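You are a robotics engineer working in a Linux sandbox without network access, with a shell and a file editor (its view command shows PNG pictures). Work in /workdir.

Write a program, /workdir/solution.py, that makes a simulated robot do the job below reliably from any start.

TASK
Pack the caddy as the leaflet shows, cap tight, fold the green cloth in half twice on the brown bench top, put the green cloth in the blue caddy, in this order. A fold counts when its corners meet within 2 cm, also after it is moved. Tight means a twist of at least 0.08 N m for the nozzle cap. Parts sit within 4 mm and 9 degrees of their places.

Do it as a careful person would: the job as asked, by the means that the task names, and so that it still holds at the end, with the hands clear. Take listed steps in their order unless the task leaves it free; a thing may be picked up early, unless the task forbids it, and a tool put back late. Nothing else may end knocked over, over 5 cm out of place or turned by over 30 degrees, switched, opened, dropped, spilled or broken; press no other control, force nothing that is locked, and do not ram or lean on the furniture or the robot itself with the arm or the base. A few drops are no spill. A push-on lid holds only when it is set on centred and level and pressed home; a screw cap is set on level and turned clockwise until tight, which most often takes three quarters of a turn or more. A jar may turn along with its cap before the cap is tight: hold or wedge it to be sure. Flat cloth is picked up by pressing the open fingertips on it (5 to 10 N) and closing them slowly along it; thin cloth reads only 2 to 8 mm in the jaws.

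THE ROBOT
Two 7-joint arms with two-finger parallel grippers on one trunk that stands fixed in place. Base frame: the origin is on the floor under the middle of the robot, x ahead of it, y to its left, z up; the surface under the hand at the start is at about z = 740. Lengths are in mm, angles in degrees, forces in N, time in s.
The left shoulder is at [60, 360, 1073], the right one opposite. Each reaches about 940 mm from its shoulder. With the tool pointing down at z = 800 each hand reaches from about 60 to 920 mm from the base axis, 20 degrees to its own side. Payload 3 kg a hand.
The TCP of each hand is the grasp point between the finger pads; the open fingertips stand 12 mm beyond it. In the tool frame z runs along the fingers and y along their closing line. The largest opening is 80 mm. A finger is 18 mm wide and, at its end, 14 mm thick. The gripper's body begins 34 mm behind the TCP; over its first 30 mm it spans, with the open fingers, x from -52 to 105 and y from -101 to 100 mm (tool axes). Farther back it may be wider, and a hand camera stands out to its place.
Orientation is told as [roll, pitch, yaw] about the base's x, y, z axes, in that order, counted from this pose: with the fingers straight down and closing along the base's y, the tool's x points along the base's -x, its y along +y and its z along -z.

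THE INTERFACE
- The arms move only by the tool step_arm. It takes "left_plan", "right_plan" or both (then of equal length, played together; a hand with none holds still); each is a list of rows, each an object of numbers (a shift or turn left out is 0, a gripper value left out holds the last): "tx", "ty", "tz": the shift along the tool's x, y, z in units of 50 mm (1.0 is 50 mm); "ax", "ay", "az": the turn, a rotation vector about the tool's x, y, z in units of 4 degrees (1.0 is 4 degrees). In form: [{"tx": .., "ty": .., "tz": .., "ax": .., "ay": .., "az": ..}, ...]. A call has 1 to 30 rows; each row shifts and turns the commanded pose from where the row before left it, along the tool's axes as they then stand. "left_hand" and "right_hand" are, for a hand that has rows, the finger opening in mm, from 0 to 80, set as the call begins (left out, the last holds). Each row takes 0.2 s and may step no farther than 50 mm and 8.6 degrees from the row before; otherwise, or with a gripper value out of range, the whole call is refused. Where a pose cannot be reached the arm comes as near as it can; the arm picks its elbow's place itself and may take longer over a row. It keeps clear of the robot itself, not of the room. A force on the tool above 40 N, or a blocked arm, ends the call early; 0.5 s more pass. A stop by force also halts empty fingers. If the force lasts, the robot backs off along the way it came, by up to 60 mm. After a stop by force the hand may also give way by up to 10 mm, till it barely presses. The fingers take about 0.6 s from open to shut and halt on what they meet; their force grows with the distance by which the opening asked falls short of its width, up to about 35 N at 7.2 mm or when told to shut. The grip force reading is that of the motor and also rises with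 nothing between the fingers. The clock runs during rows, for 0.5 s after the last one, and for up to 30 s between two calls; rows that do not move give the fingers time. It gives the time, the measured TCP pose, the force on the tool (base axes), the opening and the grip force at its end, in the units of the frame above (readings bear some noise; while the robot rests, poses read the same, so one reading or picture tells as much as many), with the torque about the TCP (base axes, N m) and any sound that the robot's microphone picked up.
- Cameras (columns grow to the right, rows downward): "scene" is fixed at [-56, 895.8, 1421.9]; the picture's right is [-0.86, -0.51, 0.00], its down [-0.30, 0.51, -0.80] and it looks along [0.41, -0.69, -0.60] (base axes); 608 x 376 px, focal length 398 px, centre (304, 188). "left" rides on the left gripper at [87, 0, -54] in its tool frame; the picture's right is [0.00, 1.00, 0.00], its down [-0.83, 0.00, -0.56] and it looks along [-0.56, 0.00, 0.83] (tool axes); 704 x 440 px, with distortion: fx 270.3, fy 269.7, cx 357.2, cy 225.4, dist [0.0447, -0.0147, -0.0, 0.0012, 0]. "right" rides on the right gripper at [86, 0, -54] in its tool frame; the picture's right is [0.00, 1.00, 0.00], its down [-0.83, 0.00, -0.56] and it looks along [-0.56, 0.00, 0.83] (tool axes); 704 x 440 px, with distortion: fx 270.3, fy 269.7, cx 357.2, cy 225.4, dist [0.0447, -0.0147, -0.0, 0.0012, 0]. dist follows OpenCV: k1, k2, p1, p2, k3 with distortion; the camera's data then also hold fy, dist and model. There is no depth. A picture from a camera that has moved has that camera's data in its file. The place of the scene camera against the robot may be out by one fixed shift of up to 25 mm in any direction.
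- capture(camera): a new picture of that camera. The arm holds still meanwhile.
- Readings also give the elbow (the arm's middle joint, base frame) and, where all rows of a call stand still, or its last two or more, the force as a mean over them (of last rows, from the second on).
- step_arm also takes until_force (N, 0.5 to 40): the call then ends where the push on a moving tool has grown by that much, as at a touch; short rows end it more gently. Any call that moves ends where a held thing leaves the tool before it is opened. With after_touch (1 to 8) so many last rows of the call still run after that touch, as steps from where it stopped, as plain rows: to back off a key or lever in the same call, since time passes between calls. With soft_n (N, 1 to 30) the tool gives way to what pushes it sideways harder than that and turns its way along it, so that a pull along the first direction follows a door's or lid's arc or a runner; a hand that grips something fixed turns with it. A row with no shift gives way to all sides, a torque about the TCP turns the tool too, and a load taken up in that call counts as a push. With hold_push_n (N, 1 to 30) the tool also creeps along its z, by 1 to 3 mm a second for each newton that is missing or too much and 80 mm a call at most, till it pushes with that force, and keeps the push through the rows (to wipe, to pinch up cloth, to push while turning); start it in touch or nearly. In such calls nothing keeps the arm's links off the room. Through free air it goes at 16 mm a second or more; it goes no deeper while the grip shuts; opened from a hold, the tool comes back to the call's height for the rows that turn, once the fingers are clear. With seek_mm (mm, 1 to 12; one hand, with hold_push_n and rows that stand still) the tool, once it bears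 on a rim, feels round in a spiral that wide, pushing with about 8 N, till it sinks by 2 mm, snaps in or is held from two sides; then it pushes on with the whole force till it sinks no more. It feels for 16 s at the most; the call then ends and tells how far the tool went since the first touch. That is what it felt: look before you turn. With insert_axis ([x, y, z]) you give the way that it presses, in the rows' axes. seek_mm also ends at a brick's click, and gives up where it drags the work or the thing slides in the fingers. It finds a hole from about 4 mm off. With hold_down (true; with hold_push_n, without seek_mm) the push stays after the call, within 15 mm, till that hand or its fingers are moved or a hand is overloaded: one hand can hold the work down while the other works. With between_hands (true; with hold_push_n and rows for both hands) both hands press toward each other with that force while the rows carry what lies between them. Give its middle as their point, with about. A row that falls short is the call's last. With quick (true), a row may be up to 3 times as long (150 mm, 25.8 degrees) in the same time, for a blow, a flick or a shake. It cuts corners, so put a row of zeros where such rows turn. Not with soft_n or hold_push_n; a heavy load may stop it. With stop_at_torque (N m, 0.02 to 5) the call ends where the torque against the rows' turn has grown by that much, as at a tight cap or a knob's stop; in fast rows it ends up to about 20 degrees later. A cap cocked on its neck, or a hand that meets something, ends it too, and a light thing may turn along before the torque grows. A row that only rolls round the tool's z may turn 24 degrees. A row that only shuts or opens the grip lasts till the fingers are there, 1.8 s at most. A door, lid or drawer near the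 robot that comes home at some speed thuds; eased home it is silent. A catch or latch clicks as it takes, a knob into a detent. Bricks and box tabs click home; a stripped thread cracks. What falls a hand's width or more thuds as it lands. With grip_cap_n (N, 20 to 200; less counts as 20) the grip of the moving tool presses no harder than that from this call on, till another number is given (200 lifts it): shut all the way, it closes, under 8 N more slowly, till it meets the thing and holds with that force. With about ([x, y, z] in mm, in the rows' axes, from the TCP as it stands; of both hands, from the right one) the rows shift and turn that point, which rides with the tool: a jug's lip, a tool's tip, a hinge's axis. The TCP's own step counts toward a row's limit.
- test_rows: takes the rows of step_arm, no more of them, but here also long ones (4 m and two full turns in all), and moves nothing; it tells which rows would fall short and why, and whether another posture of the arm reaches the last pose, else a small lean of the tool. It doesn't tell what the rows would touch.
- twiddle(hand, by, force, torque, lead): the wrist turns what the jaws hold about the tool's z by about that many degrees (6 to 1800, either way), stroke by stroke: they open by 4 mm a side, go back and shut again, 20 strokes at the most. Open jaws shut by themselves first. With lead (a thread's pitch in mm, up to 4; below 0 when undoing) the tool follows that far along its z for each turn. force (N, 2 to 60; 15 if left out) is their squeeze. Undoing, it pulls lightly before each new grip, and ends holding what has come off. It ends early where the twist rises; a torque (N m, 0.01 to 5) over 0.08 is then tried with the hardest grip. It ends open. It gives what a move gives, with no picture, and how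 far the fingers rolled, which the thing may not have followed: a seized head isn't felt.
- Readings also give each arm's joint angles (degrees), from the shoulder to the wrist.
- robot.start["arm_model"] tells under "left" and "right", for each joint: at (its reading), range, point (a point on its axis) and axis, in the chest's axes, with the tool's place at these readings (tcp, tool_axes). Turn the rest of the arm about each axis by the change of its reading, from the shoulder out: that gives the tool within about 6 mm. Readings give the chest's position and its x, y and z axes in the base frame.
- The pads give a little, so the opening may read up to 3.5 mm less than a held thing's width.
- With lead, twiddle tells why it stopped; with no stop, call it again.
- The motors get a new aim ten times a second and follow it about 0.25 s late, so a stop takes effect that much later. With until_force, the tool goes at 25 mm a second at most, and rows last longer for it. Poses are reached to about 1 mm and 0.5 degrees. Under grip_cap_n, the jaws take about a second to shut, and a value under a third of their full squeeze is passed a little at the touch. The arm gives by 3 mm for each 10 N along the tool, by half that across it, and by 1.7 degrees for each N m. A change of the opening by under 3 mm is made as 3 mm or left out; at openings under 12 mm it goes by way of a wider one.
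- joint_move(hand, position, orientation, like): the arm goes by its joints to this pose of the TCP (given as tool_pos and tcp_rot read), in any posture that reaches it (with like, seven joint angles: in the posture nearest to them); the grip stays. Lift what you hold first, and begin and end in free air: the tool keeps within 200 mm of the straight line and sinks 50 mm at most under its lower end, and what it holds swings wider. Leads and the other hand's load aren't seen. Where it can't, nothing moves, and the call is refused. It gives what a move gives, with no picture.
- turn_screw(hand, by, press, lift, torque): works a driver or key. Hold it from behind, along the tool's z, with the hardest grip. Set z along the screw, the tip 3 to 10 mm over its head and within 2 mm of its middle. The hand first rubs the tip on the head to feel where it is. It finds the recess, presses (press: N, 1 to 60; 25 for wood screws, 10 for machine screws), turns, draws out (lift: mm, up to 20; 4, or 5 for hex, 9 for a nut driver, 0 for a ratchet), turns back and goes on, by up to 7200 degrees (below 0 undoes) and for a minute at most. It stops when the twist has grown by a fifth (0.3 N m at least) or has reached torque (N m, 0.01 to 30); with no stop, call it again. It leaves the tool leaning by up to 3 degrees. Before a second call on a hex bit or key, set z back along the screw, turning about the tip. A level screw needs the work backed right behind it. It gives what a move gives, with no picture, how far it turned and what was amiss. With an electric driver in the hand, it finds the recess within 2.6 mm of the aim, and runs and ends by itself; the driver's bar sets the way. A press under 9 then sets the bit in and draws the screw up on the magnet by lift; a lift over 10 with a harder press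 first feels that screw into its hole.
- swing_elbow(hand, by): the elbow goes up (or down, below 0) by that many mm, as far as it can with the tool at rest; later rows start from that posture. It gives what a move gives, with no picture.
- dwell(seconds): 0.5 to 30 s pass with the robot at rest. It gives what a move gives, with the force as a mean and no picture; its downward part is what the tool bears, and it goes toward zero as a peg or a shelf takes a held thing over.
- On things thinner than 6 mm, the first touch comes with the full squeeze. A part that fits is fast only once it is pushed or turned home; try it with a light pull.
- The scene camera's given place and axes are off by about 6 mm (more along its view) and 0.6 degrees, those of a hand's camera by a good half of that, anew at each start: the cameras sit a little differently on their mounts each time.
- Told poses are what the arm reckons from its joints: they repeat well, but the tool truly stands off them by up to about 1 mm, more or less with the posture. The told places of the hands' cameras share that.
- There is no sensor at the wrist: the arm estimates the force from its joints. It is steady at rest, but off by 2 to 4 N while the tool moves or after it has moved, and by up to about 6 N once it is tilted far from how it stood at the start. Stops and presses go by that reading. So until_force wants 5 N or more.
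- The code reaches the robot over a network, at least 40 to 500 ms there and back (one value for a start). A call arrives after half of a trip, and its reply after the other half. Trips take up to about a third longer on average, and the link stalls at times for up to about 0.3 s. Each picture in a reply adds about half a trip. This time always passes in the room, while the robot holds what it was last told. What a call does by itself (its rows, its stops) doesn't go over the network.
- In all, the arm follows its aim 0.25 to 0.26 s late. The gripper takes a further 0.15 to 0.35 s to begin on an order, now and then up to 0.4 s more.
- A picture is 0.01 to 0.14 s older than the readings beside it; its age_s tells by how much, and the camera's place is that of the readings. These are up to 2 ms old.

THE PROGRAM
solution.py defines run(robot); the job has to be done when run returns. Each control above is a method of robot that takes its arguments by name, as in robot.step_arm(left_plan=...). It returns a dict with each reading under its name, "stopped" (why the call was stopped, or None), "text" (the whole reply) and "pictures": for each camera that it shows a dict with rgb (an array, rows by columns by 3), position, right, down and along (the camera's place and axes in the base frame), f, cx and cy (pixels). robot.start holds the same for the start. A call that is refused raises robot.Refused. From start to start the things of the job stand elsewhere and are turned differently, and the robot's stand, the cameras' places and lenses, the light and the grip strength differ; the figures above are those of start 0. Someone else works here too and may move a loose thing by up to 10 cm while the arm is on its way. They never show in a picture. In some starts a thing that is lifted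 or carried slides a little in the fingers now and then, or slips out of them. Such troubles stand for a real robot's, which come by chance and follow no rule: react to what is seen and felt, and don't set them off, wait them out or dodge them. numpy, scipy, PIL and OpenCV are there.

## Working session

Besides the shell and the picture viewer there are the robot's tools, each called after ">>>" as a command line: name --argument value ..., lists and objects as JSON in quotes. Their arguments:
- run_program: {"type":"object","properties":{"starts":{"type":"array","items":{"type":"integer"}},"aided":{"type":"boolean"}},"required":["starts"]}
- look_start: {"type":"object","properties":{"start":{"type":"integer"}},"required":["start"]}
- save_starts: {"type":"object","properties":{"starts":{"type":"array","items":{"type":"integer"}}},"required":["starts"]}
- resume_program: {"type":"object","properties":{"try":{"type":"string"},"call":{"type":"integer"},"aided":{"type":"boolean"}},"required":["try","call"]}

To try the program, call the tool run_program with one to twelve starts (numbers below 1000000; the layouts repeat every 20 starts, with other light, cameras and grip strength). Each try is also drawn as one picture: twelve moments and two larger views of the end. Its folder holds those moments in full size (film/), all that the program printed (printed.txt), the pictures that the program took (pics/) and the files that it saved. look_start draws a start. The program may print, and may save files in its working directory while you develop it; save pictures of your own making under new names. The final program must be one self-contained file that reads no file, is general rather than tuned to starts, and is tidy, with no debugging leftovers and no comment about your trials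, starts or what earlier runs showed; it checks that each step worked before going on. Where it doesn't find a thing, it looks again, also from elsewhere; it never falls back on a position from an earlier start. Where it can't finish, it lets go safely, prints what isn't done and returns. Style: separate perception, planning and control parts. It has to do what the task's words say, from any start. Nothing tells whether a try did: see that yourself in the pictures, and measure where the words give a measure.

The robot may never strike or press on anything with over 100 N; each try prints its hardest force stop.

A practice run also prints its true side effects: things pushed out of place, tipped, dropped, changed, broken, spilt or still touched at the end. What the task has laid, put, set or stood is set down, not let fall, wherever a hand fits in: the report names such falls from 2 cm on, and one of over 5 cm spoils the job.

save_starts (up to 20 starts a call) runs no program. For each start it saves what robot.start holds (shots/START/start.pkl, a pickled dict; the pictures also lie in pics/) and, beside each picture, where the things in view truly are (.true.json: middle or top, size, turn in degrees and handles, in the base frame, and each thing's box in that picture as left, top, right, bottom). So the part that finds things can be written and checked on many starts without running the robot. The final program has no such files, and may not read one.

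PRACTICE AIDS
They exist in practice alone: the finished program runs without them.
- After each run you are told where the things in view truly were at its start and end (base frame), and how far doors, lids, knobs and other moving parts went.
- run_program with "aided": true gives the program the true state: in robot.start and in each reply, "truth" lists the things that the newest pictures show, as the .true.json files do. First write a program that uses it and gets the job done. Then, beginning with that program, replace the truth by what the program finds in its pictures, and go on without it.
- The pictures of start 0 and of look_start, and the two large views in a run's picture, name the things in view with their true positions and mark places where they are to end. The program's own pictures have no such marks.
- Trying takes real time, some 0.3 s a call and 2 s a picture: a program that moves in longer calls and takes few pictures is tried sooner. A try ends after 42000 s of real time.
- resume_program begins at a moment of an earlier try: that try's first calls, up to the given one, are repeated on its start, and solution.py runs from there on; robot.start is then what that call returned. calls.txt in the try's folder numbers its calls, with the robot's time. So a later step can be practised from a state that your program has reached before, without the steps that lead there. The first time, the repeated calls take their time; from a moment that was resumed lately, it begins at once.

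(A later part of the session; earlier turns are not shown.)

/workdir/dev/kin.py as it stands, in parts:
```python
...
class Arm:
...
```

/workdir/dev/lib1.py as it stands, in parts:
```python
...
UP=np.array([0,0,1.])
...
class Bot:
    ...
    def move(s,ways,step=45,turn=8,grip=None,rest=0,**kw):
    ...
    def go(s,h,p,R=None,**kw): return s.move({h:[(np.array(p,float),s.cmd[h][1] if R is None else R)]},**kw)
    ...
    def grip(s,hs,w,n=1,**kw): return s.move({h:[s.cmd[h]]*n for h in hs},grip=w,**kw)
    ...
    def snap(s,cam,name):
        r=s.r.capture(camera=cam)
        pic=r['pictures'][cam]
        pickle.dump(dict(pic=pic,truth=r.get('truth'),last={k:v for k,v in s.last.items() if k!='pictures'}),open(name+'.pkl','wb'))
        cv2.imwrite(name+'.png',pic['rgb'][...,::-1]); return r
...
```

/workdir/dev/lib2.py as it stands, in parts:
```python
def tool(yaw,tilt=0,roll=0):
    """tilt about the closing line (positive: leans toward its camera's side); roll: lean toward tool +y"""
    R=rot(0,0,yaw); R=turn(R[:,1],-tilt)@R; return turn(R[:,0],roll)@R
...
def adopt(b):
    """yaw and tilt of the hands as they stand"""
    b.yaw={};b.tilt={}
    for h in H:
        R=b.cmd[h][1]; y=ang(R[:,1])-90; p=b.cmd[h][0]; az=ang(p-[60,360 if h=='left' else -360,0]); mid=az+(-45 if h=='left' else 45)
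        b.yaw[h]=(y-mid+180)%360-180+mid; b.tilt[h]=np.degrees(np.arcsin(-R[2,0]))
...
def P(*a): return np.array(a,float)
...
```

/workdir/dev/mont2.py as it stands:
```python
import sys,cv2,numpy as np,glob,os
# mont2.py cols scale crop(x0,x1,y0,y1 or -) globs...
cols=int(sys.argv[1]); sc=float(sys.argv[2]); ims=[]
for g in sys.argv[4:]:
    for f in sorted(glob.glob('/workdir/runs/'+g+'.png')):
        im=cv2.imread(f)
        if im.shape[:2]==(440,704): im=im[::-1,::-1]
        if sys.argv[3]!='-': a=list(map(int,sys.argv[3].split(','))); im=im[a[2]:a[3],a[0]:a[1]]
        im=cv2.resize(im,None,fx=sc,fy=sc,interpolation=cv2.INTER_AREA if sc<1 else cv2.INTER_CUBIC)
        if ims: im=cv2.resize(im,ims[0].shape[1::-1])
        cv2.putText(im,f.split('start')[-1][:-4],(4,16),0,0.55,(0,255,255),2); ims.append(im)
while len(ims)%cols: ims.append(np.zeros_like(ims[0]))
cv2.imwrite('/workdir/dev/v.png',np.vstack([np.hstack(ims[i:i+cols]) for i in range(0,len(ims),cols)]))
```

>>> run_program --starts '[5,25,45,15,27,54]' --aided true

```text
start 5: the program ran to its end; ended at 79 s after 45 calls; force stops 0; side effects: none; picture: runs/028_start5/film.png
truly, at the start (base frame, mm): square bottle middle [686.0, -365.0, 795.0], turned -167.0 degrees; round brush middle [553.0, -370.0, 808.0], turned -90.0 degrees; flat pencil middle [507.0, -370.0, 806.0], turned -90.0 degrees; clamp pad middle [735.0, -253.0, 770.0], turned 56.0 degrees; clamp pad middle [360.0, -320.0, 770.0], turned -119.0 degrees; nozzle cap middle [609.0, -365.0, 755.0], turned -21.0 degrees; green cloth middle [602.0, 249.0, 741.0], its own corners [[359.0, 354.0, 741.0], [446.0, 45.0, 741.0], [835.0, 148.0, 741.0], [748.0, 458.0, 741.0]], 100% lying open; brown bench top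 top [695.0, 35.0, 740.0], turned -90.0 degrees; blue caddy top [520.0, -125.0, 746.0], turned -90.0 degrees; blue caddy middle [520.0, -160.0, 761.0], turned -90.0 degrees; green rib middle [471.0, -472.0, 761.0], turned -90.0 degrees; black rib middle [466.0, -509.0, 761.0], turned -90.0 degrees; red rib middle [477.0, -546.0, 761.0], turned -90.0 degrees; blue rib middle [469.0, -583.0, 761.0], turned -90.0 degrees; tip block middle [663.0, -490.0, 760.0], turned -90.0 degrees; white rib middle [464.0, -620.0, 761.0], turned -90.0 degrees
truly, at the end (base frame, mm): square bottle middle [686.0, -365.0, 795.0], turned -167.0 degrees; round brush middle [553.0, -370.0, 808.0], turned -90.0 degrees; flat pencil middle [507.0, -370.0, 806.0], turned -90.0 degrees; clamp pad middle [735.0, -253.0, 770.0], turned 56.0 degrees; clamp pad middle [360.0, -320.0, 770.0], turned -119.0 degrees; nozzle cap middle [609.0, -365.0, 755.0], turned -21.0 degrees; green cloth middle [475.0, 228.0, 747.0], its own corners [[555.0, 348.0, 743.0], [454.0, 299.0, 748.0], [342.0, 173.0, 741.0], [547.0, 340.0, 741.0]], 32% lying open; brown bench top top [695.0, 35.0, 740.0], turned -90.0 degrees; blue caddy top [520.0, -125.0, 746.0], turned -90.0 degrees; iron weight middle [455.0, 575.0, 770.0], turned -90.0 degrees; upright c-clamp middle [670.0, 548.0, 793.0], turned -90.0 degrees; star knob middle [555.0, 580.0, 750.0], turned -90.0 degrees; clamp screw middle [687.0, 548.0, 831.0], turned -90.0 degrees; upright c-clamp middle [670.0, 623.0, 793.0], turned -90.0 degrees; clamp screw middle [687.0, 623.0, 831.0], turned -90.0 degrees; star knob middle [555.0, 655.0, 750.0], turned -90.0 degrees

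start 25: the program ran to its end; ended at 83 s after 45 calls; force stops 0; side effects: none; picture: runs/028_start25/film.png
truly, at the start (base frame, mm): square bottle middle [686.0, -365.0, 795.0], turned -167.0 degrees; round brush middle [553.0, -370.0, 808.0], turned -90.0 degrees; flat pencil middle [507.0, -370.0, 806.0], turned -90.0 degrees; clamp pad middle [735.0, -254.0, 770.0], turned 56.0 degrees; clamp pad middle [360.0, -321.0, 770.0], turned -119.0 degrees; nozzle cap middle [609.0, -365.0, 755.0], turned -21.0 degrees; green cloth middle [602.0, 249.0, 741.0], its own corners [[360.0, 354.0, 741.0], [446.0, 44.0, 741.0], [835.0, 148.0, 741.0], [748.0, 458.0, 741.0]], 100% lying open; brown bench top top [695.0, 35.0, 740.0], turned -90.0 degrees; blue caddy top [520.0, -125.0, 746.0], turned -90.0 degrees; blue caddy middle [520.0, -160.0, 761.0], turned -90.0 degrees; green rib middle [471.0, -472.0, 761.0], turned -90.0 degrees; black rib middle [466.0, -509.0, 761.0], turned -90.0 degrees; tip block middle [662.0, -491.0, 760.0], turned -90.0 degrees; red rib middle [476.0, -546.0, 761.0], turned -90.0 degrees; blue rib middle [469.0, -583.0, 761.0], turned -90.0 degrees; root block middle [678.0, -565.0, 757.0], turned -90.0 degrees
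truly, at the end (base frame, mm): square bottle middle [686.0, -365.0, 795.0], turned -167.0 degrees; round brush middle [553.0, -370.0, 808.0], turned -90.0 degrees; flat pencil middle [507.0, -370.0, 806.0], turned -90.0 degrees; clamp pad middle [735.0, -254.0, 770.0], turned 56.0 degrees; clamp pad middle [360.0, -321.0, 770.0], turned -119.0 degrees; nozzle cap middle [609.0, -365.0, 755.0], turned -21.0 degrees; green cloth middle [489.0, 233.0, 746.0], its own corners [[563.0, 350.0, 742.0], [584.0, 342.0, 747.0], [384.0, 165.0, 741.0], [550.0, 341.0, 741.0]], 30% lying open; brown bench top top [695.0, 35.0, 740.0], turned -90.0 degrees; blue caddy top [520.0, -125.0, 746.0], turned -90.0 degrees; iron weight middle [455.0, 575.0, 770.0], turned -90.0 degrees; upright c-clamp middle [671.0, 548.0, 793.0], turned -90.0 degrees; star knob middle [555.0, 580.0, 750.0], turned -90.0 degrees; blue caddy middle [520.0, -160.0, 761.0], turned -90.0 degrees

start 45: the program ran to its end; ended at 65 s after 27 calls; force stops 1, the hardest at 40 N; side effects: wk cloth is still touched; picture: runs/028_start45/film.png
truly, at the start (base frame, mm): square bottle middle [686.0, -365.0, 795.0], turned -167.0 degrees; round brush middle [553.0, -370.0, 808.0], turned -90.0 degrees; flat pencil middle [507.0, -370.0, 806.0], turned -90.0 degrees; clamp pad middle [735.0, -253.0, 770.0], turned 56.0 degrees; clamp pad middle [360.0, -320.0, 770.0], turned -119.0 degrees; nozzle cap middle [609.0, -365.0, 755.0], turned -21.0 degrees; green cloth middle [602.0, 249.0, 741.0], its own corners [[359.0, 354.0, 741.0], [446.0, 45.0, 741.0], [835.0, 148.0, 741.0], [748.0, 458.0, 741.0]], 100% lying open; brown bench top top [695.0, 35.0, 740.0], turned -90.0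 degrees; blue caddy top [520.0, -125.0, 746.0], turned -90.0 degrees; green rib middle [471.0, -472.0, 761.0], turned -90.0 degrees; blue caddy middle [520.0, -160.0, 761.0], turned -90.0 degrees; black rib middle [466.0, -509.0, 761.0], turned -90.0 degrees; red rib middle [477.0, -546.0, 761.0], turned -90.0 degrees; blue rib middle [469.0, -583.0, 761.0], turned -90.0 degrees; tip block middle [663.0, -490.0, 760.0], turned -90.0 degrees; white rib middle [464.0, -620.0, 761.0], turned -90.0 degrees
truly, at the end (base frame, mm): square bottle middle [686.0, -365.0, 795.0], turned -167.0 degrees; round brush middle [553.0, -370.0, 808.0], turned -90.0 degrees; flat pencil middle [507.0, -370.0, 806.0], turned -90.0 degrees; clamp pad middle [735.0, -253.0, 770.0], turned 56.0 degrees; nozzle cap middle [609.0, -365.0, 755.0], turned -21.0 degrees; green cloth middle [426.0, 220.0, 732.0], its own corners [[559.0, 346.0, 743.0], [331.0, 288.0, 662.0], [345.0, 296.0, 662.0], [552.0, 340.0, 741.0]], 42% lying open; brown bench top top [695.0, 35.0, 740.0], turned -90.0 degrees; blue caddy top [520.0, -125.0, 746.0], turned -90.0 degrees; iron weight middle [455.0, 575.0, 770.0], turned -90.0 degrees; blue caddy middle [520.0, -160.0, 761.0], turned -90.0 degrees; star knob middle [555.0, 580.0, 750.0], turned -90.0 degrees; upright c-clamp middle [670.0, 548.0, 793.0], turned -90.0 degrees; star knob middle [555.0, 655.0, 750.0], turned -90.0 degrees

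start 15: the program ran to its end; ended at 37 s after 15 calls; force stops 0; side effects: wk cloth is still touched; picture: runs/028_start15/film.png
truly, at the start (base frame, mm): square bottle middle [729.0, -273.0, 795.0], turned 113.0 degrees; round brush middle [603.0, -270.0, 808.0], turned -90.0 degrees; flat pencil middle [557.0, -270.0, 806.0], turned -90.0 degrees; clamp pad middle [422.0, -254.0, 770.0], turned -122.0 degrees; clamp pad middle [461.0, -320.0, 770.0], turned -52.0 degrees; nozzle cap middle [793.0, -132.0, 755.0], turned 25.0 degrees; green cloth middle [622.0, 318.0, 741.0], its own corners [[439.0, 509.0, 741.0], [398.0, 190.0, 741.0], [797.0, 135.0, 741.0], [838.0, 454.0, 741.0]], 100% lying open; brown bench top top [745.0, 135.0, 740.0], turned -90.0 degrees; blue caddy top [570.0, -25.0, 746.0], turned -90.0 degrees; green rib middle [521.0, -372.0, 761.0], turned -90.0 degrees; blue caddy middle [570.0, -60.0, 761.0], turned -90.0 degrees; black rib middle [516.0, -409.0, 761.0], turned -90.0 degrees; red rib middle [527.0, -446.0, 761.0], turned -90.0 degrees; blue rib middle [519.0, -483.0, 761.0], turned -90.0 degrees; white rib middle [514.0, -520.0, 761.0], turned -90.0 degrees; tip block middle [713.0, -390.0, 760.0], turned -90.0 degrees
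truly, at the end (base frame, mm): square bottle middle [729.0, -273.0, 795.0], turned 113.0 degrees; round brush middle [603.0, -270.0, 808.0], turned -90.0 degrees; flat pencil middle [557.0, -270.0, 806.0], turned -90.0 degrees; clamp pad middle [422.0, -254.0, 770.0], turned -122.0 degrees; clamp pad middle [461.0, -320.0, 770.0], turned -52.0 degrees; nozzle cap middle [793.0, -132.0, 755.0], turned 25.0 degrees; green cloth middle [579.0, 345.0, 742.0], its own corners [[672.0, 509.0, 743.0], [414.0, 376.0, 741.0], [409.0, 362.0, 741.0], [671.0, 501.0, 741.0]], 51% lying open; brown bench top top [745.0, 135.0, 740.0], turned -90.0 degrees; blue caddy top [570.0, -25.0, 746.0], turned -90.0 degrees; iron weight middle [505.0, 675.0, 770.0], turned -90.0 degrees; star knob middle [605.0, 680.0, 750.0], turned -90.0 degrees; clamp screw middle [737.0, 648.0, 831.0], turned -90.0 degrees; upright c-clamp middle [720.0, 648.0, 793.0], turned -90.0 degrees; star knob middle [605.0, 755.0, 750.0], turned -90.0 degrees; clamp screw middle [737.0, 723.0, 831.0], turned -90.0 degrees; upright c-clamp middle [720.0, 723.0, 793.0], turned -90.0 degrees

start 27: the program ran to its end; ended at 59 s after 28 calls; force stops 0; side effects: wk cloth is still touched; picture: runs/028_start27/film.png
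truly, at the start (base frame, mm): square bottle middle [681.0, -424.0, 795.0], turned -179.0 degrees; round brush middle [503.0, -420.0, 808.0], turned -90.0 degrees; flat pencil middle [457.0, -420.0, 806.0], turned -90.0 degrees; clamp pad middle [312.0, -386.0, 770.0], turned -76.0 degrees; clamp pad middle [664.0, -269.0, 770.0], turned 138.0 degrees; nozzle cap middle [662.0, -332.0, 755.0], turned -161.0 degrees; green cloth middle [566.0, 160.0, 741.0], its own corners [[352.0, 316.0, 741.0], [369.0, -5.0, 741.0], [771.0, 11.0, 741.0], [755.0, 332.0, 741.0]], 100% lying open; brown bench top top [645.0, -15.0, 740.0], turned -90.0 degrees; blue caddy top [470.0, -175.0, 746.0], turned -90.0 degrees; blue caddy middle [470.0, -210.0, 761.0], turned -90.0 degrees; green rib middle [421.0, -522.0, 761.0], turned -90.0 degrees; black rib middle [416.0, -559.0, 761.0], turned -90.0 degrees; tip block middle [613.0, -540.0, 760.0], turned -90.0 degrees; red rib middle [427.0, -596.0, 761.0], turned -90.0 degrees; blue rib middle [419.0, -633.0, 761.0], turned -90.0 degrees; root block middle [628.0, -615.0, 757.0], turned -90.0 degrees
truly, at the end (base frame, mm): square bottle middle [681.0, -424.0, 795.0], turned -179.0 degrees; round brush middle [503.0, -420.0, 808.0], turned -90.0 degrees; flat pencil middle [457.0, -420.0, 806.0], turned -90.0 degrees; clamp pad middle [312.0, -386.0, 770.0], turned -76.0 degrees; clamp pad middle [664.0, -269.0, 770.0], turned 138.0 degrees; nozzle cap middle [662.0, -332.0, 755.0], turned -161.0 degrees; green cloth middle [424.0, 239.0, 748.0], its own corners [[584.0, 346.0, 743.0], [271.0, 327.0, 780.0], [266.0, 323.0, 775.0], [580.0, 338.0, 741.0]], 51% lying open; brown bench top top [645.0, -15.0, 740.0], turned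 -90.0 degrees; blue caddy top [470.0, -175.0, 746.0], turned -90.0 degrees; iron weight middle [405.0, 525.0, 770.0], turned -90.0 degrees; star knob middle [505.0, 530.0, 750.0], turned -90.0 degrees; star knob middle [505.0, 605.0, 750.0], turned -90.0 degrees; upright c-clamp middle [620.0, 498.0, 793.0], turned -90.0 degrees; clamp screw middle [637.0, 498.0, 831.0], turned -90.0 degrees; upright c-clamp middle [620.0, 573.0, 793.0], turned -90.0 degrees; blue caddy middle [470.0, -210.0, 761.0], turned -90.0 degrees

start 54: the program ran to its end; ended at 69 s after 40 calls; force stops 0; side effects: none; picture: runs/028_start54/film.png
truly, at the start (base frame, mm): square bottle middle [821.0, -322.0, 795.0], turned -71.0 degrees; round brush middle [653.0, -370.0, 808.0], turned -90.0 degrees; flat pencil middle [607.0, -370.0, 806.0], turned -90.0 degrees; clamp pad middle [641.0, -408.0, 770.0], turned 3.0 degrees; clamp pad middle [469.0, -349.0, 770.0], turned 117.0 degrees; nozzle cap middle [748.0, -378.0, 755.0], turned -21.0 degrees; green cloth middle [668.0, 198.0, 741.0], its own corners [[478.0, 382.0, 741.0], [449.0, 62.0, 741.0], [850.0, 22.0, 741.0], [879.0, 342.0, 741.0]], 100% lying open; brown bench top top [795.0, 35.0, 740.0], turned -90.0 degrees; blue caddy top [620.0, -125.0, 746.0], turned -90.0 degrees; white rib middle [564.0, -620.0, 761.0], turned -90.0 degrees; yellow rib middle [574.0, -657.0, 761.0], turned -90.0 degrees; blue rib middle [569.0, -583.0, 761.0], turned -90.0 degrees; main spar middle [495.0, -900.0, 758.0], turned -90.0 degrees; red rib middle [577.0, -546.0, 761.0], turned -90.0 degrees; black rib middle [566.0, -509.0, 761.0], turned -90.0 degrees; hinge spar middle [539.0, -900.0, 758.0], turned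 -90.0 degrees
truly, at the end (base frame, mm): square bottle middle [821.0, -322.0, 795.0], turned -71.0 degrees; round brush middle [653.0, -370.0, 808.0], turned -90.0 degrees; flat pencil middle [607.0, -370.0, 806.0], turned -90.0 degrees; clamp pad middle [641.0, -408.0, 770.0], turned 3.0 degrees; clamp pad middle [469.0, -349.0, 770.0], turned 117.0 degrees; nozzle cap middle [748.0, -378.0, 755.0], turned -21.0 degrees; green cloth middle [654.0, 244.0, 745.0], its own corners [[732.0, 343.0, 743.0], [742.0, 334.0, 744.0], [725.0, 337.0, 747.0], [721.0, 336.0, 741.0]], 28% lying open; brown bench top top [795.0, 35.0, 740.0], turned -90.0 degrees; blue caddy top [620.0, -125.0, 746.0], turned -90.0 degrees; upright c-clamp middle [770.0, 623.0, 793.0], turned -90.0 degrees; blue caddy middle [620.0, -160.0, 761.0], turned -90.0 degrees; hold-down bar middle [695.0, 743.0, 748.0], turned -90.0 degrees
```

```bash
cd /workdir; for d in runs/028_*; do echo $d; grep -E "FOLD|EDGE|CLAMP|TXT|spread|FINAL|CLOTH (c|c1|d.) |40 N" $d/log.txt | sed 's/ top.*//' | cut -c1-200; done
```

```text
runs/028_start15
FOLD1 [-7.  4.  1.] [-7.  5.  2.]
EDGE b [231. 137.   0.] [  35.5 -278.     0. ] -88.5
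   TXT ['right hand out of reach, approached as far as the arm can: row 13 (row 13: the arm is stretched; short by 9.0 mm and 7.0 degrees)']
runs/028_start25
FOLD1 [-7.  5.  1.] [-6.  6.  2.]
EDGE b [250.  33.   0.] [  54.5 -280.5    0. ] -88.1
EDGE b [ 23.2 126.3   0. ] [-31.9  -3.5   0. ] -16.2
EDGE b [-55.4 106.    0. ] [-63.5 -15.    0. ] -2.3
CLOTH c [[572, 354, 743], [332, 306, 677], [337, 304, 679], [567, 348, 741]]
CLAMP [2.3, 2.3]
CLOTH c1 [[572, 354, 743], [338, 268, 709], [353, 296, 679], [567, 348, 741]]
CLOTH d0 [[556, 348, 743], [410, 258, 837], [343, 164, 741], [547, 339, 741]]
CLOTH d1 [[563, 350, 742], [489, 290, 747], [385, 166, 741], [550, 341, 741]]
ST open [[563, 350, 743], [485, 290, 744], [384, 165, 741], [550, 341, 741]] spread 257.4 w [18.5, 18.5]
CLOTH d2 [[563, 350, 743], [567, 296, 772], [384, 165, 741], [550, 341, 741]]
CLOTH d3 [[563, 350, 742], [584, 342, 747], [384, 165, 741], [550, 341, 741]]
FOLD2 267.1 [[43.0, 50.0], [64.0, 42.0], [-136.0, -134.0], [30.0, 42.0]]
runs/028_start27
FOLD1 [-4.  4.  1.] [-8.  5.  2.]
EDGE b [300. -15.   0.] [ 102. -339.    0.] -88.3
EDGE b [-24. 129.   0.] [-26.8  -1.5   0. ] -0.8
CLOTH c [[590, 346, 743], [271, 331, 733], [271, 326, 725], [586, 338, 741]]
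CLAMP [2.8, 2.8]
CLOTH c1 [[590, 346, 743], [270, 328, 756], [266, 323, 753], [586, 338, 741]]
   TXT ["left hand out of reach, approached as far as the arm can: row 2 (row 2: the arm would meet the robot's body; short by 10.0 mm and 0.0 degrees)"]
runs/028_start45
FOLD1 [-6.  6.  2.] [-7.  6.  2.]
EDGE b [249.  35.   0.] [  54. -281.    0.] -88.8
EDGE b [ 41.1 134.6   0. ] [-27.2   0.5   0. ] -20.2
EDGE b [-50.4 100.1   0. ] [-82.1 -24.5   0. ] -9.2
CLOTH c [[559, 346, 743], [337, 295, 656], [348, 296, 662], [552, 340, 741]]
   STOP stopped in row 4 (right hand): the force on the tool passed its limit at 40 N (the readings are from after the stop); the commanded pose is now the me
runs/028_start5
FOLD1 [-6.  5.  1.] [-7.  6.  2.]
EDGE b [250.  33.   0.] [  55.  -280.5    0. ] -88.1
EDGE b [ 24.4 127.2   0. ] [-32.  -3.   0.] -16.6
EDGE b [-59.5 108.    0. ] [-62.5 -14.5   0. ] -0.9
CLOTH c [[569, 354, 743], [343, 307, 678], [347, 304, 679], [564, 347, 741]]
CLAMP [2.4, 2.1]
CLOTH c1 [[569, 353, 743], [338, 269, 709], [347, 303, 679], [564, 346, 741]]
CLOTH d0 [[553, 347, 743], [403, 265, 848], [327, 183, 702], [547, 340, 741]]
CLOTH d1 [[556, 348, 743], [470, 294, 771], [344, 172, 741], [547, 340, 741]]
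ST open [[555, 348, 743], [454, 301, 749], [342, 173, 741], [547, 340, 741]] spread 275.7 w [17.5, 18.2]
CLOTH d2 [[555, 348, 743], [454, 299, 748], [342, 173, 741], [547, 340, 741]]
CLOTH d3 [[555, 348, 743], [454, 299, 748], [342, 173, 741], [547, 340, 741]]
FOLD2 275.7 [[80.0, 58.0], [-20.0, 9.0], [-132.0, -117.0], [72.0, 50.0]]
runs/028_start54
FOLD1 [-6.  4.  1.] [-7.  6.  2.]
EDGE b [230.  35.   0.] [  34. -281.    0.] -88.8
EDGE b [-25. 120.   0.] [-28.2  -3.5   0. ] -0.9
CLOTH c [[738, 336, 743], [421, 320, 730], [424, 313, 718], [733, 330, 741]]
CLAMP [2.7, 2.7]
CLOTH c1 [[736, 336, 743], [416, 313, 755], [412, 307, 751], [731, 330, 741]]
CLOTH d0 [[705, 339, 743], [534, 303, 880], [532, 294, 881], [699, 332, 741]]
CLOTH d1 [[729, 341, 743], [663, 326, 786], [662, 318, 787], [718, 335, 741]]
ST open [[730, 341, 743], [669, 324, 793], [668, 328, 778], [719, 334, 741]] spread 80.7 w [17.6, 17.6]
CLOTH d2 [[732, 343, 743], [724, 324, 779], [717, 333, 765], [721, 336, 741]]
CLOTH d3 [[732, 343, 743], [742, 334, 744], [725, 337, 747], [721, 336, 741]]
FOLD2 21.3 [[2.0, 6.0], [12.0, -4.0], [-5.0, -0.0], [-9.0, -2.0]]
```

```bash
cd /workdir; grep -E "CLOTH (a2|b0|b1)" runs/028_start{5,27,54}/log.txt | cut -c1-220;  grep -E "^t .* r " runs/028_start5/log.txt | sed -E 's/\([0-9]+\)//; s/e \[.*F/F/' | sed -n 9,16p; python3 dev/mont2.py 4 0.55 - '028_start5/a2*' '028_start5/b[01]*' '028_start54/b0*' '028_start54/c[01]*' '028_start54/d[0123]*'
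```

```text
runs/028_start5/log.txt:CLOTH a2 [[398, 364, 743], [397, 42, 742], [403, 37, 741], [405, 358, 741]] top 756.0 open 0.52 outline [[398, 364], [397, 42], [595, 33], [595, 351]]
runs/028_start5/log.txt:CLOTH b0 [[574, 398, 743], [318, 321, 727], [322, 313, 714], [570, 390, 741]] top 775.0 open 0.49 outline [[318, 321], [326, 121], [632, 209], [574, 398]]
runs/028_start5/log.txt:CLOTH b1 [[569, 354, 743], [333, 308, 678], [336, 305, 679], [564, 347, 741]] top 759.0 open 0.42 outline [[333, 308], [336, 108], [597, 158], [569, 354]]
runs/028_start27/log.txt:CLOTH a2 [[395, 315, 743], [395, -7, 742], [399, -11, 741], [403, 310, 741]] top 755.0 open 0.53 outline [[395, 315], [399, -11], [595, -15], [593, 303]]
runs/028_start27/log.txt:CLOTH b0 [[590, 346, 743], [271, 331, 733], [271, 326, 725], [586, 338, 741]] top 755.0 open 0.52 outline [[271, 331], [271, 129], [588, 148], [590, 346]]
runs/028_start54/log.txt:CLOTH a2 [[475, 363, 743], [476, 41, 742], [482, 37, 741], [482, 357, 741]] top 755.0 open 0.52 outline [[475, 363], [476, 41], [675, 35], [672, 353]]
runs/028_start54/log.txt:CLOTH b0 [[738, 336, 743], [421, 320, 730], [424, 313, 718], [733, 330, 741]] top 754.0 open 0.52 outline [[421, 320], [420, 120], [737, 139], [738, 336]]
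t 34.0  r [499.8, 104.2, 850.0] [-0.1, 0.1, 88.3] F [-0.5, -0.6, -0.2] w 59.8 0.1 q [ 31  34  16 107 -14  41 -33]
t 35.2  r [499.6, 104.4, 765.9] [0.0, 0.1, 87.8] F [-1.4, -0.8, 1.2] w 72.1 0.0 q [ 33  44  14 104 -17  34 -30]
t 38.0  r [500.0, 104.3, 754.6] [0.0, 0.1, 87.8] F [-0.8, 0.8, 1.5] w 72.1 0.1 q [ 34  45  13 104 -17  33 -30]
t 42.4  r [384.9, 223.2, 754.5] [0.2, -0.1, 0.3] F [1.1, 0.3, 4.6] w 72.1 0.1 q [63 48 -2 97  3 35 59]
t 43.5  r [384.2, 221.6, 830.6] [0.2, 0.1, 0.2] F [-1.9, 0.3, 0.7] w 72.1 0.1 q [ 63  38  -2 100   2  42  59]
t 45.1  r [390.1, 237.3, 766.3] [0.0, 0.1, 16.4] F [-1.9, -0.5, 0.4] w 72.1 0.0 q [60 48  1 93 -1 39 45]
t 47.9  r [390.2, 237.5, 754.7] [0.0, 0.0, 16.4] F [-1.6, -0.6, 2.3] w 72.1 0.0 q [60 50  1 92 -1 38 45]
t 50.2  r [367.6, 221.5, 754.4] [0.2, -0.3, 0.2] F [0.6, 1.6, 5.0] w 71.8 0.0 q [ 64  46  -2 100   3  34  60]
```

View /workdir/dev/v.png

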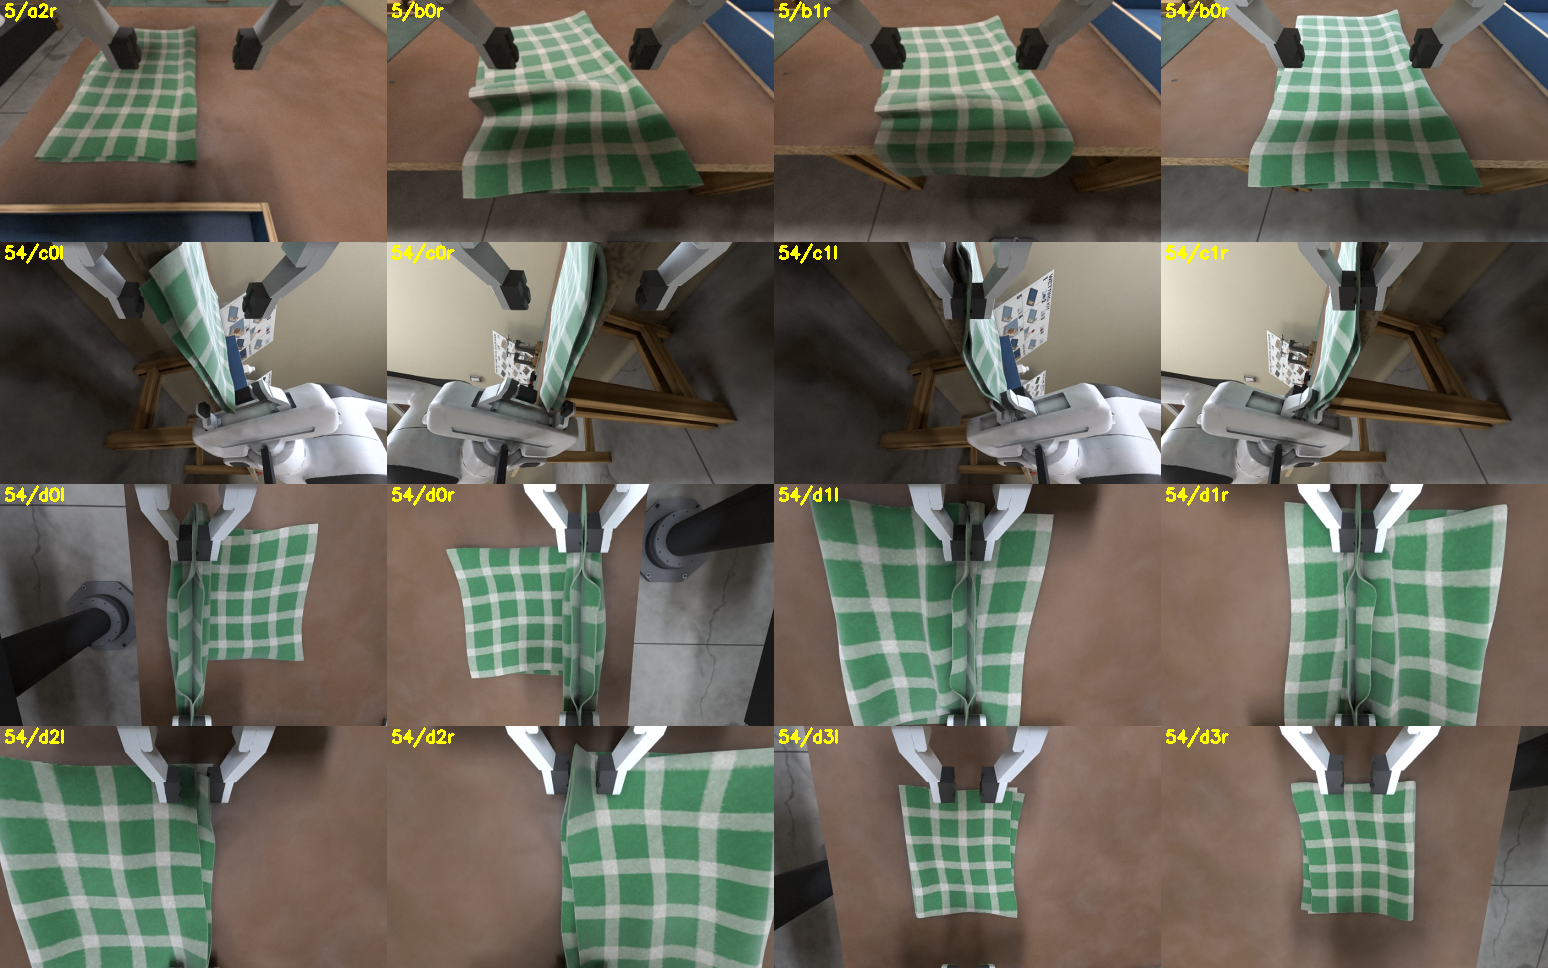

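```bash
cd /workdir
tail -3 runs/028_start54/calls.txt; grep "CLOTH d3" runs/028_start54/log.txt
cat > dev/e24.py <<'E'
def run(robot):
    b=Bot(robot); adopt(b); b.arm={h:Arm(robot.start,h) for h in H}; b.strict=False
    b.move({'right':[(b.cmd['right'][0]+[0,-60,100],b.cmd['right'][1])]})
    b.grip(['left'],80)
    for i,(p,t) in enumerate([(P(620,385,790),-75)]):
        b.go('left',p+UP*40,tool(90,t)); b.go('left',p,tool(90,t)); b.snap('left','s%d'%i)
    b.go('left',P(620,400,900),tool(90,-45))
    b.go('left',P(620,430,900),tool(-20,0))
    b.go('left',P(600,390,860),tool(-90,0))
    for i,(p,t) in enumerate([(P(600,340,800),0),(P(600,340,790),15)]):
        b.go('left',p,tool(-90,t)); b.snap('left','t%d'%i)
E
(cat dev/lib1.py dev/kin.py dev/lib2.py dev/lib3.py dev/e24.py; echo STAGE=0) > solution.py
```

```text
38 69.0 s step_arm
39 69.0 s capture
40 69.2 s capture
CLOTH d3 [[732, 343, 743], [742, 334, 744], [725, 337, 747], [721, 336, 741]] top 764.0 open 0.28 outline [[568, 342], [579, 142], [737, 148], [742, 334]]
```

>>> resume_program --try "028_start54" --call 40 --aided true

```text
start 54: the program ran to its end; ended at 84 s after 12 calls; force stops 0; side effects: none; picture: runs/029_start54/film.png
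truly, at the start (base frame, mm): square bottle middle [821.0, -322.0, 795.0], turned -71.0 degrees; round brush middle [653.0, -370.0, 808.0], turned -90.0 degrees; flat pencil middle [607.0, -370.0, 806.0], turned -90.0 degrees; clamp pad middle [641.0, -408.0, 770.0], turned 3.0 degrees; clamp pad middle [469.0, -349.0, 770.0], turned 117.0 degrees; nozzle cap middle [748.0, -378.0, 755.0], turned -21.0 degrees; green cloth middle [668.0, 198.0, 741.0], its own corners [[478.0, 382.0, 741.0], [449.0, 62.0, 741.0], [850.0, 22.0, 741.0], [879.0, 342.0, 741.0]], 100% lying open; brown bench top top [795.0, 35.0, 740.0], turned -90.0 degrees; blue caddy top [620.0, -125.0, 746.0], turned -90.0 degrees; white rib middle [564.0, -620.0, 761.0], turned -90.0 degrees; yellow rib middle [574.0, -657.0, 761.0], turned -90.0 degrees; blue rib middle [569.0, -583.0, 761.0], turned -90.0 degrees; main spar middle [495.0, -900.0, 758.0], turned -90.0 degrees; red rib middle [577.0, -546.0, 761.0], turned -90.0 degrees; black rib middle [566.0, -509.0, 761.0], turned -90.0 degrees; hinge spar middle [539.0, -900.0, 758.0], turned -90.0 degrees
truly, at the end (base frame, mm): square bottle middle [821.0, -322.0, 795.0], turned -71.0 degrees; round brush middle [653.0, -370.0, 808.0], turned -90.0 degrees; flat pencil middle [607.0, -370.0, 806.0], turned -90.0 degrees; clamp pad middle [641.0, -408.0, 770.0], turned 3.0 degrees; clamp pad middle [469.0, -349.0, 770.0], turned 117.0 degrees; nozzle cap middle [748.0, -378.0, 755.0], turned -21.0 degrees; green cloth middle [654.0, 244.0, 745.0], its own corners [[732.0, 343.0, 743.0], [742.0, 334.0, 744.0], [725.0, 337.0, 747.0], [721.0, 336.0, 741.0]], 28% lying open; brown bench top top [795.0, 35.0, 740.0], turned -90.0 degrees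; blue caddy top [620.0, -125.0, 746.0], turned -90.0 degrees; upright c-clamp middle [770.0, 548.0, 793.0], turned -90.0 degrees; clamp screw middle [787.0, 548.0, 831.0], turned -90.0 degrees; upright c-clamp middle [770.0, 623.0, 793.0], turned -90.0 degrees; blue caddy middle [620.0, -160.0, 761.0], turned -90.0 degrees; leaflet middle [986.0, -183.0, 873.0], turned -86.0 degrees
```

```bash
cd /workdir; d=$(ls -d runs/* | tail -1); echo $d; cut -c1-200 $d/log.txt; python3 dev/mont2.py 2 1.1 - "${d#runs/}/[st][0-9]*"
```

```text
runs/029_start54
t 70.4 (3) r [659.6, 100.2, 963.2] [0.0, 44.9, -90.0] e [-0.2  0.   0.2] F [3.0, -1.0, -4.5] w 17.6 0.0 q [27 35  6 92 56 41 82]
t 71.8 (6) l [657.2, 324.7, 865.2] [-0.1, 45.2, 90.2] e [ 0.   0.4 -0.2] F [0.4, 0.4, -0.4] w 79.9 0.0 q [ 26  38 -39 109  72  76  39]
t 73.4 (10) l [619.3, 385.6, 830.5] [-1.0, 75.1, 89.3] e [-0.7  0.6  0.5] F [-0.6, 1.1, -0.6] w 79.9 0.1 q [  4  50 -30 102  80 104  25]
t 74.3 (12) l [619.5, 385.5, 790.6] [0.3, 75.0, 90.4] e [-0.5  0.5  0.6] F [-2.0, -1.6, 0.8] w 79.9 0.0 q [  2  55 -28  99  81 103  24]
t 75.9 (18) l [619.0, 400.4, 900.5] [0.2, 45.1, 90.5] e [-1.   0.4  0.5] F [0.1, -1.0, 0.2] w 79.9 0.0 q [ 24  32 -45 113  65  81  36]
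t 79.5 (28) l [619.4, 430.3, 900.3] [0.2, 0.2, -19.8] e [-0.6  0.3  0.3] F [0.4, 0.3, 0.1] w 79.9 0.0 q [ 39  24 -47 123  25  43 -44]
t 81.9 (34) l [600.1, 390.2, 860.6] [-0.1, 0.4, -90.0] e [0.1 0.2 0.6] F [0.8, 0.8, 0.2] w 79.9 0.0 q [  28   21  -31  129   19   34 -106]
t 82.9 (36) l [599.1, 340.9, 801.0] [-0.1, 0.4, -89.7] e [-0.9  0.9  1. ] F [-0.2, -0.3, 1.2] w 79.9 0.0 q [  30   30  -26  127   26   28 -106]
t 84.0 (41) l [599.9, 339.8, 791.1] [-0.2, -14.6, -89.9] e [-0.1 -0.2  1.1] F [-1.4, 0.5, -0.7] w 79.9 0.0 q [  14   29  -13  125   42   33 -124]
```

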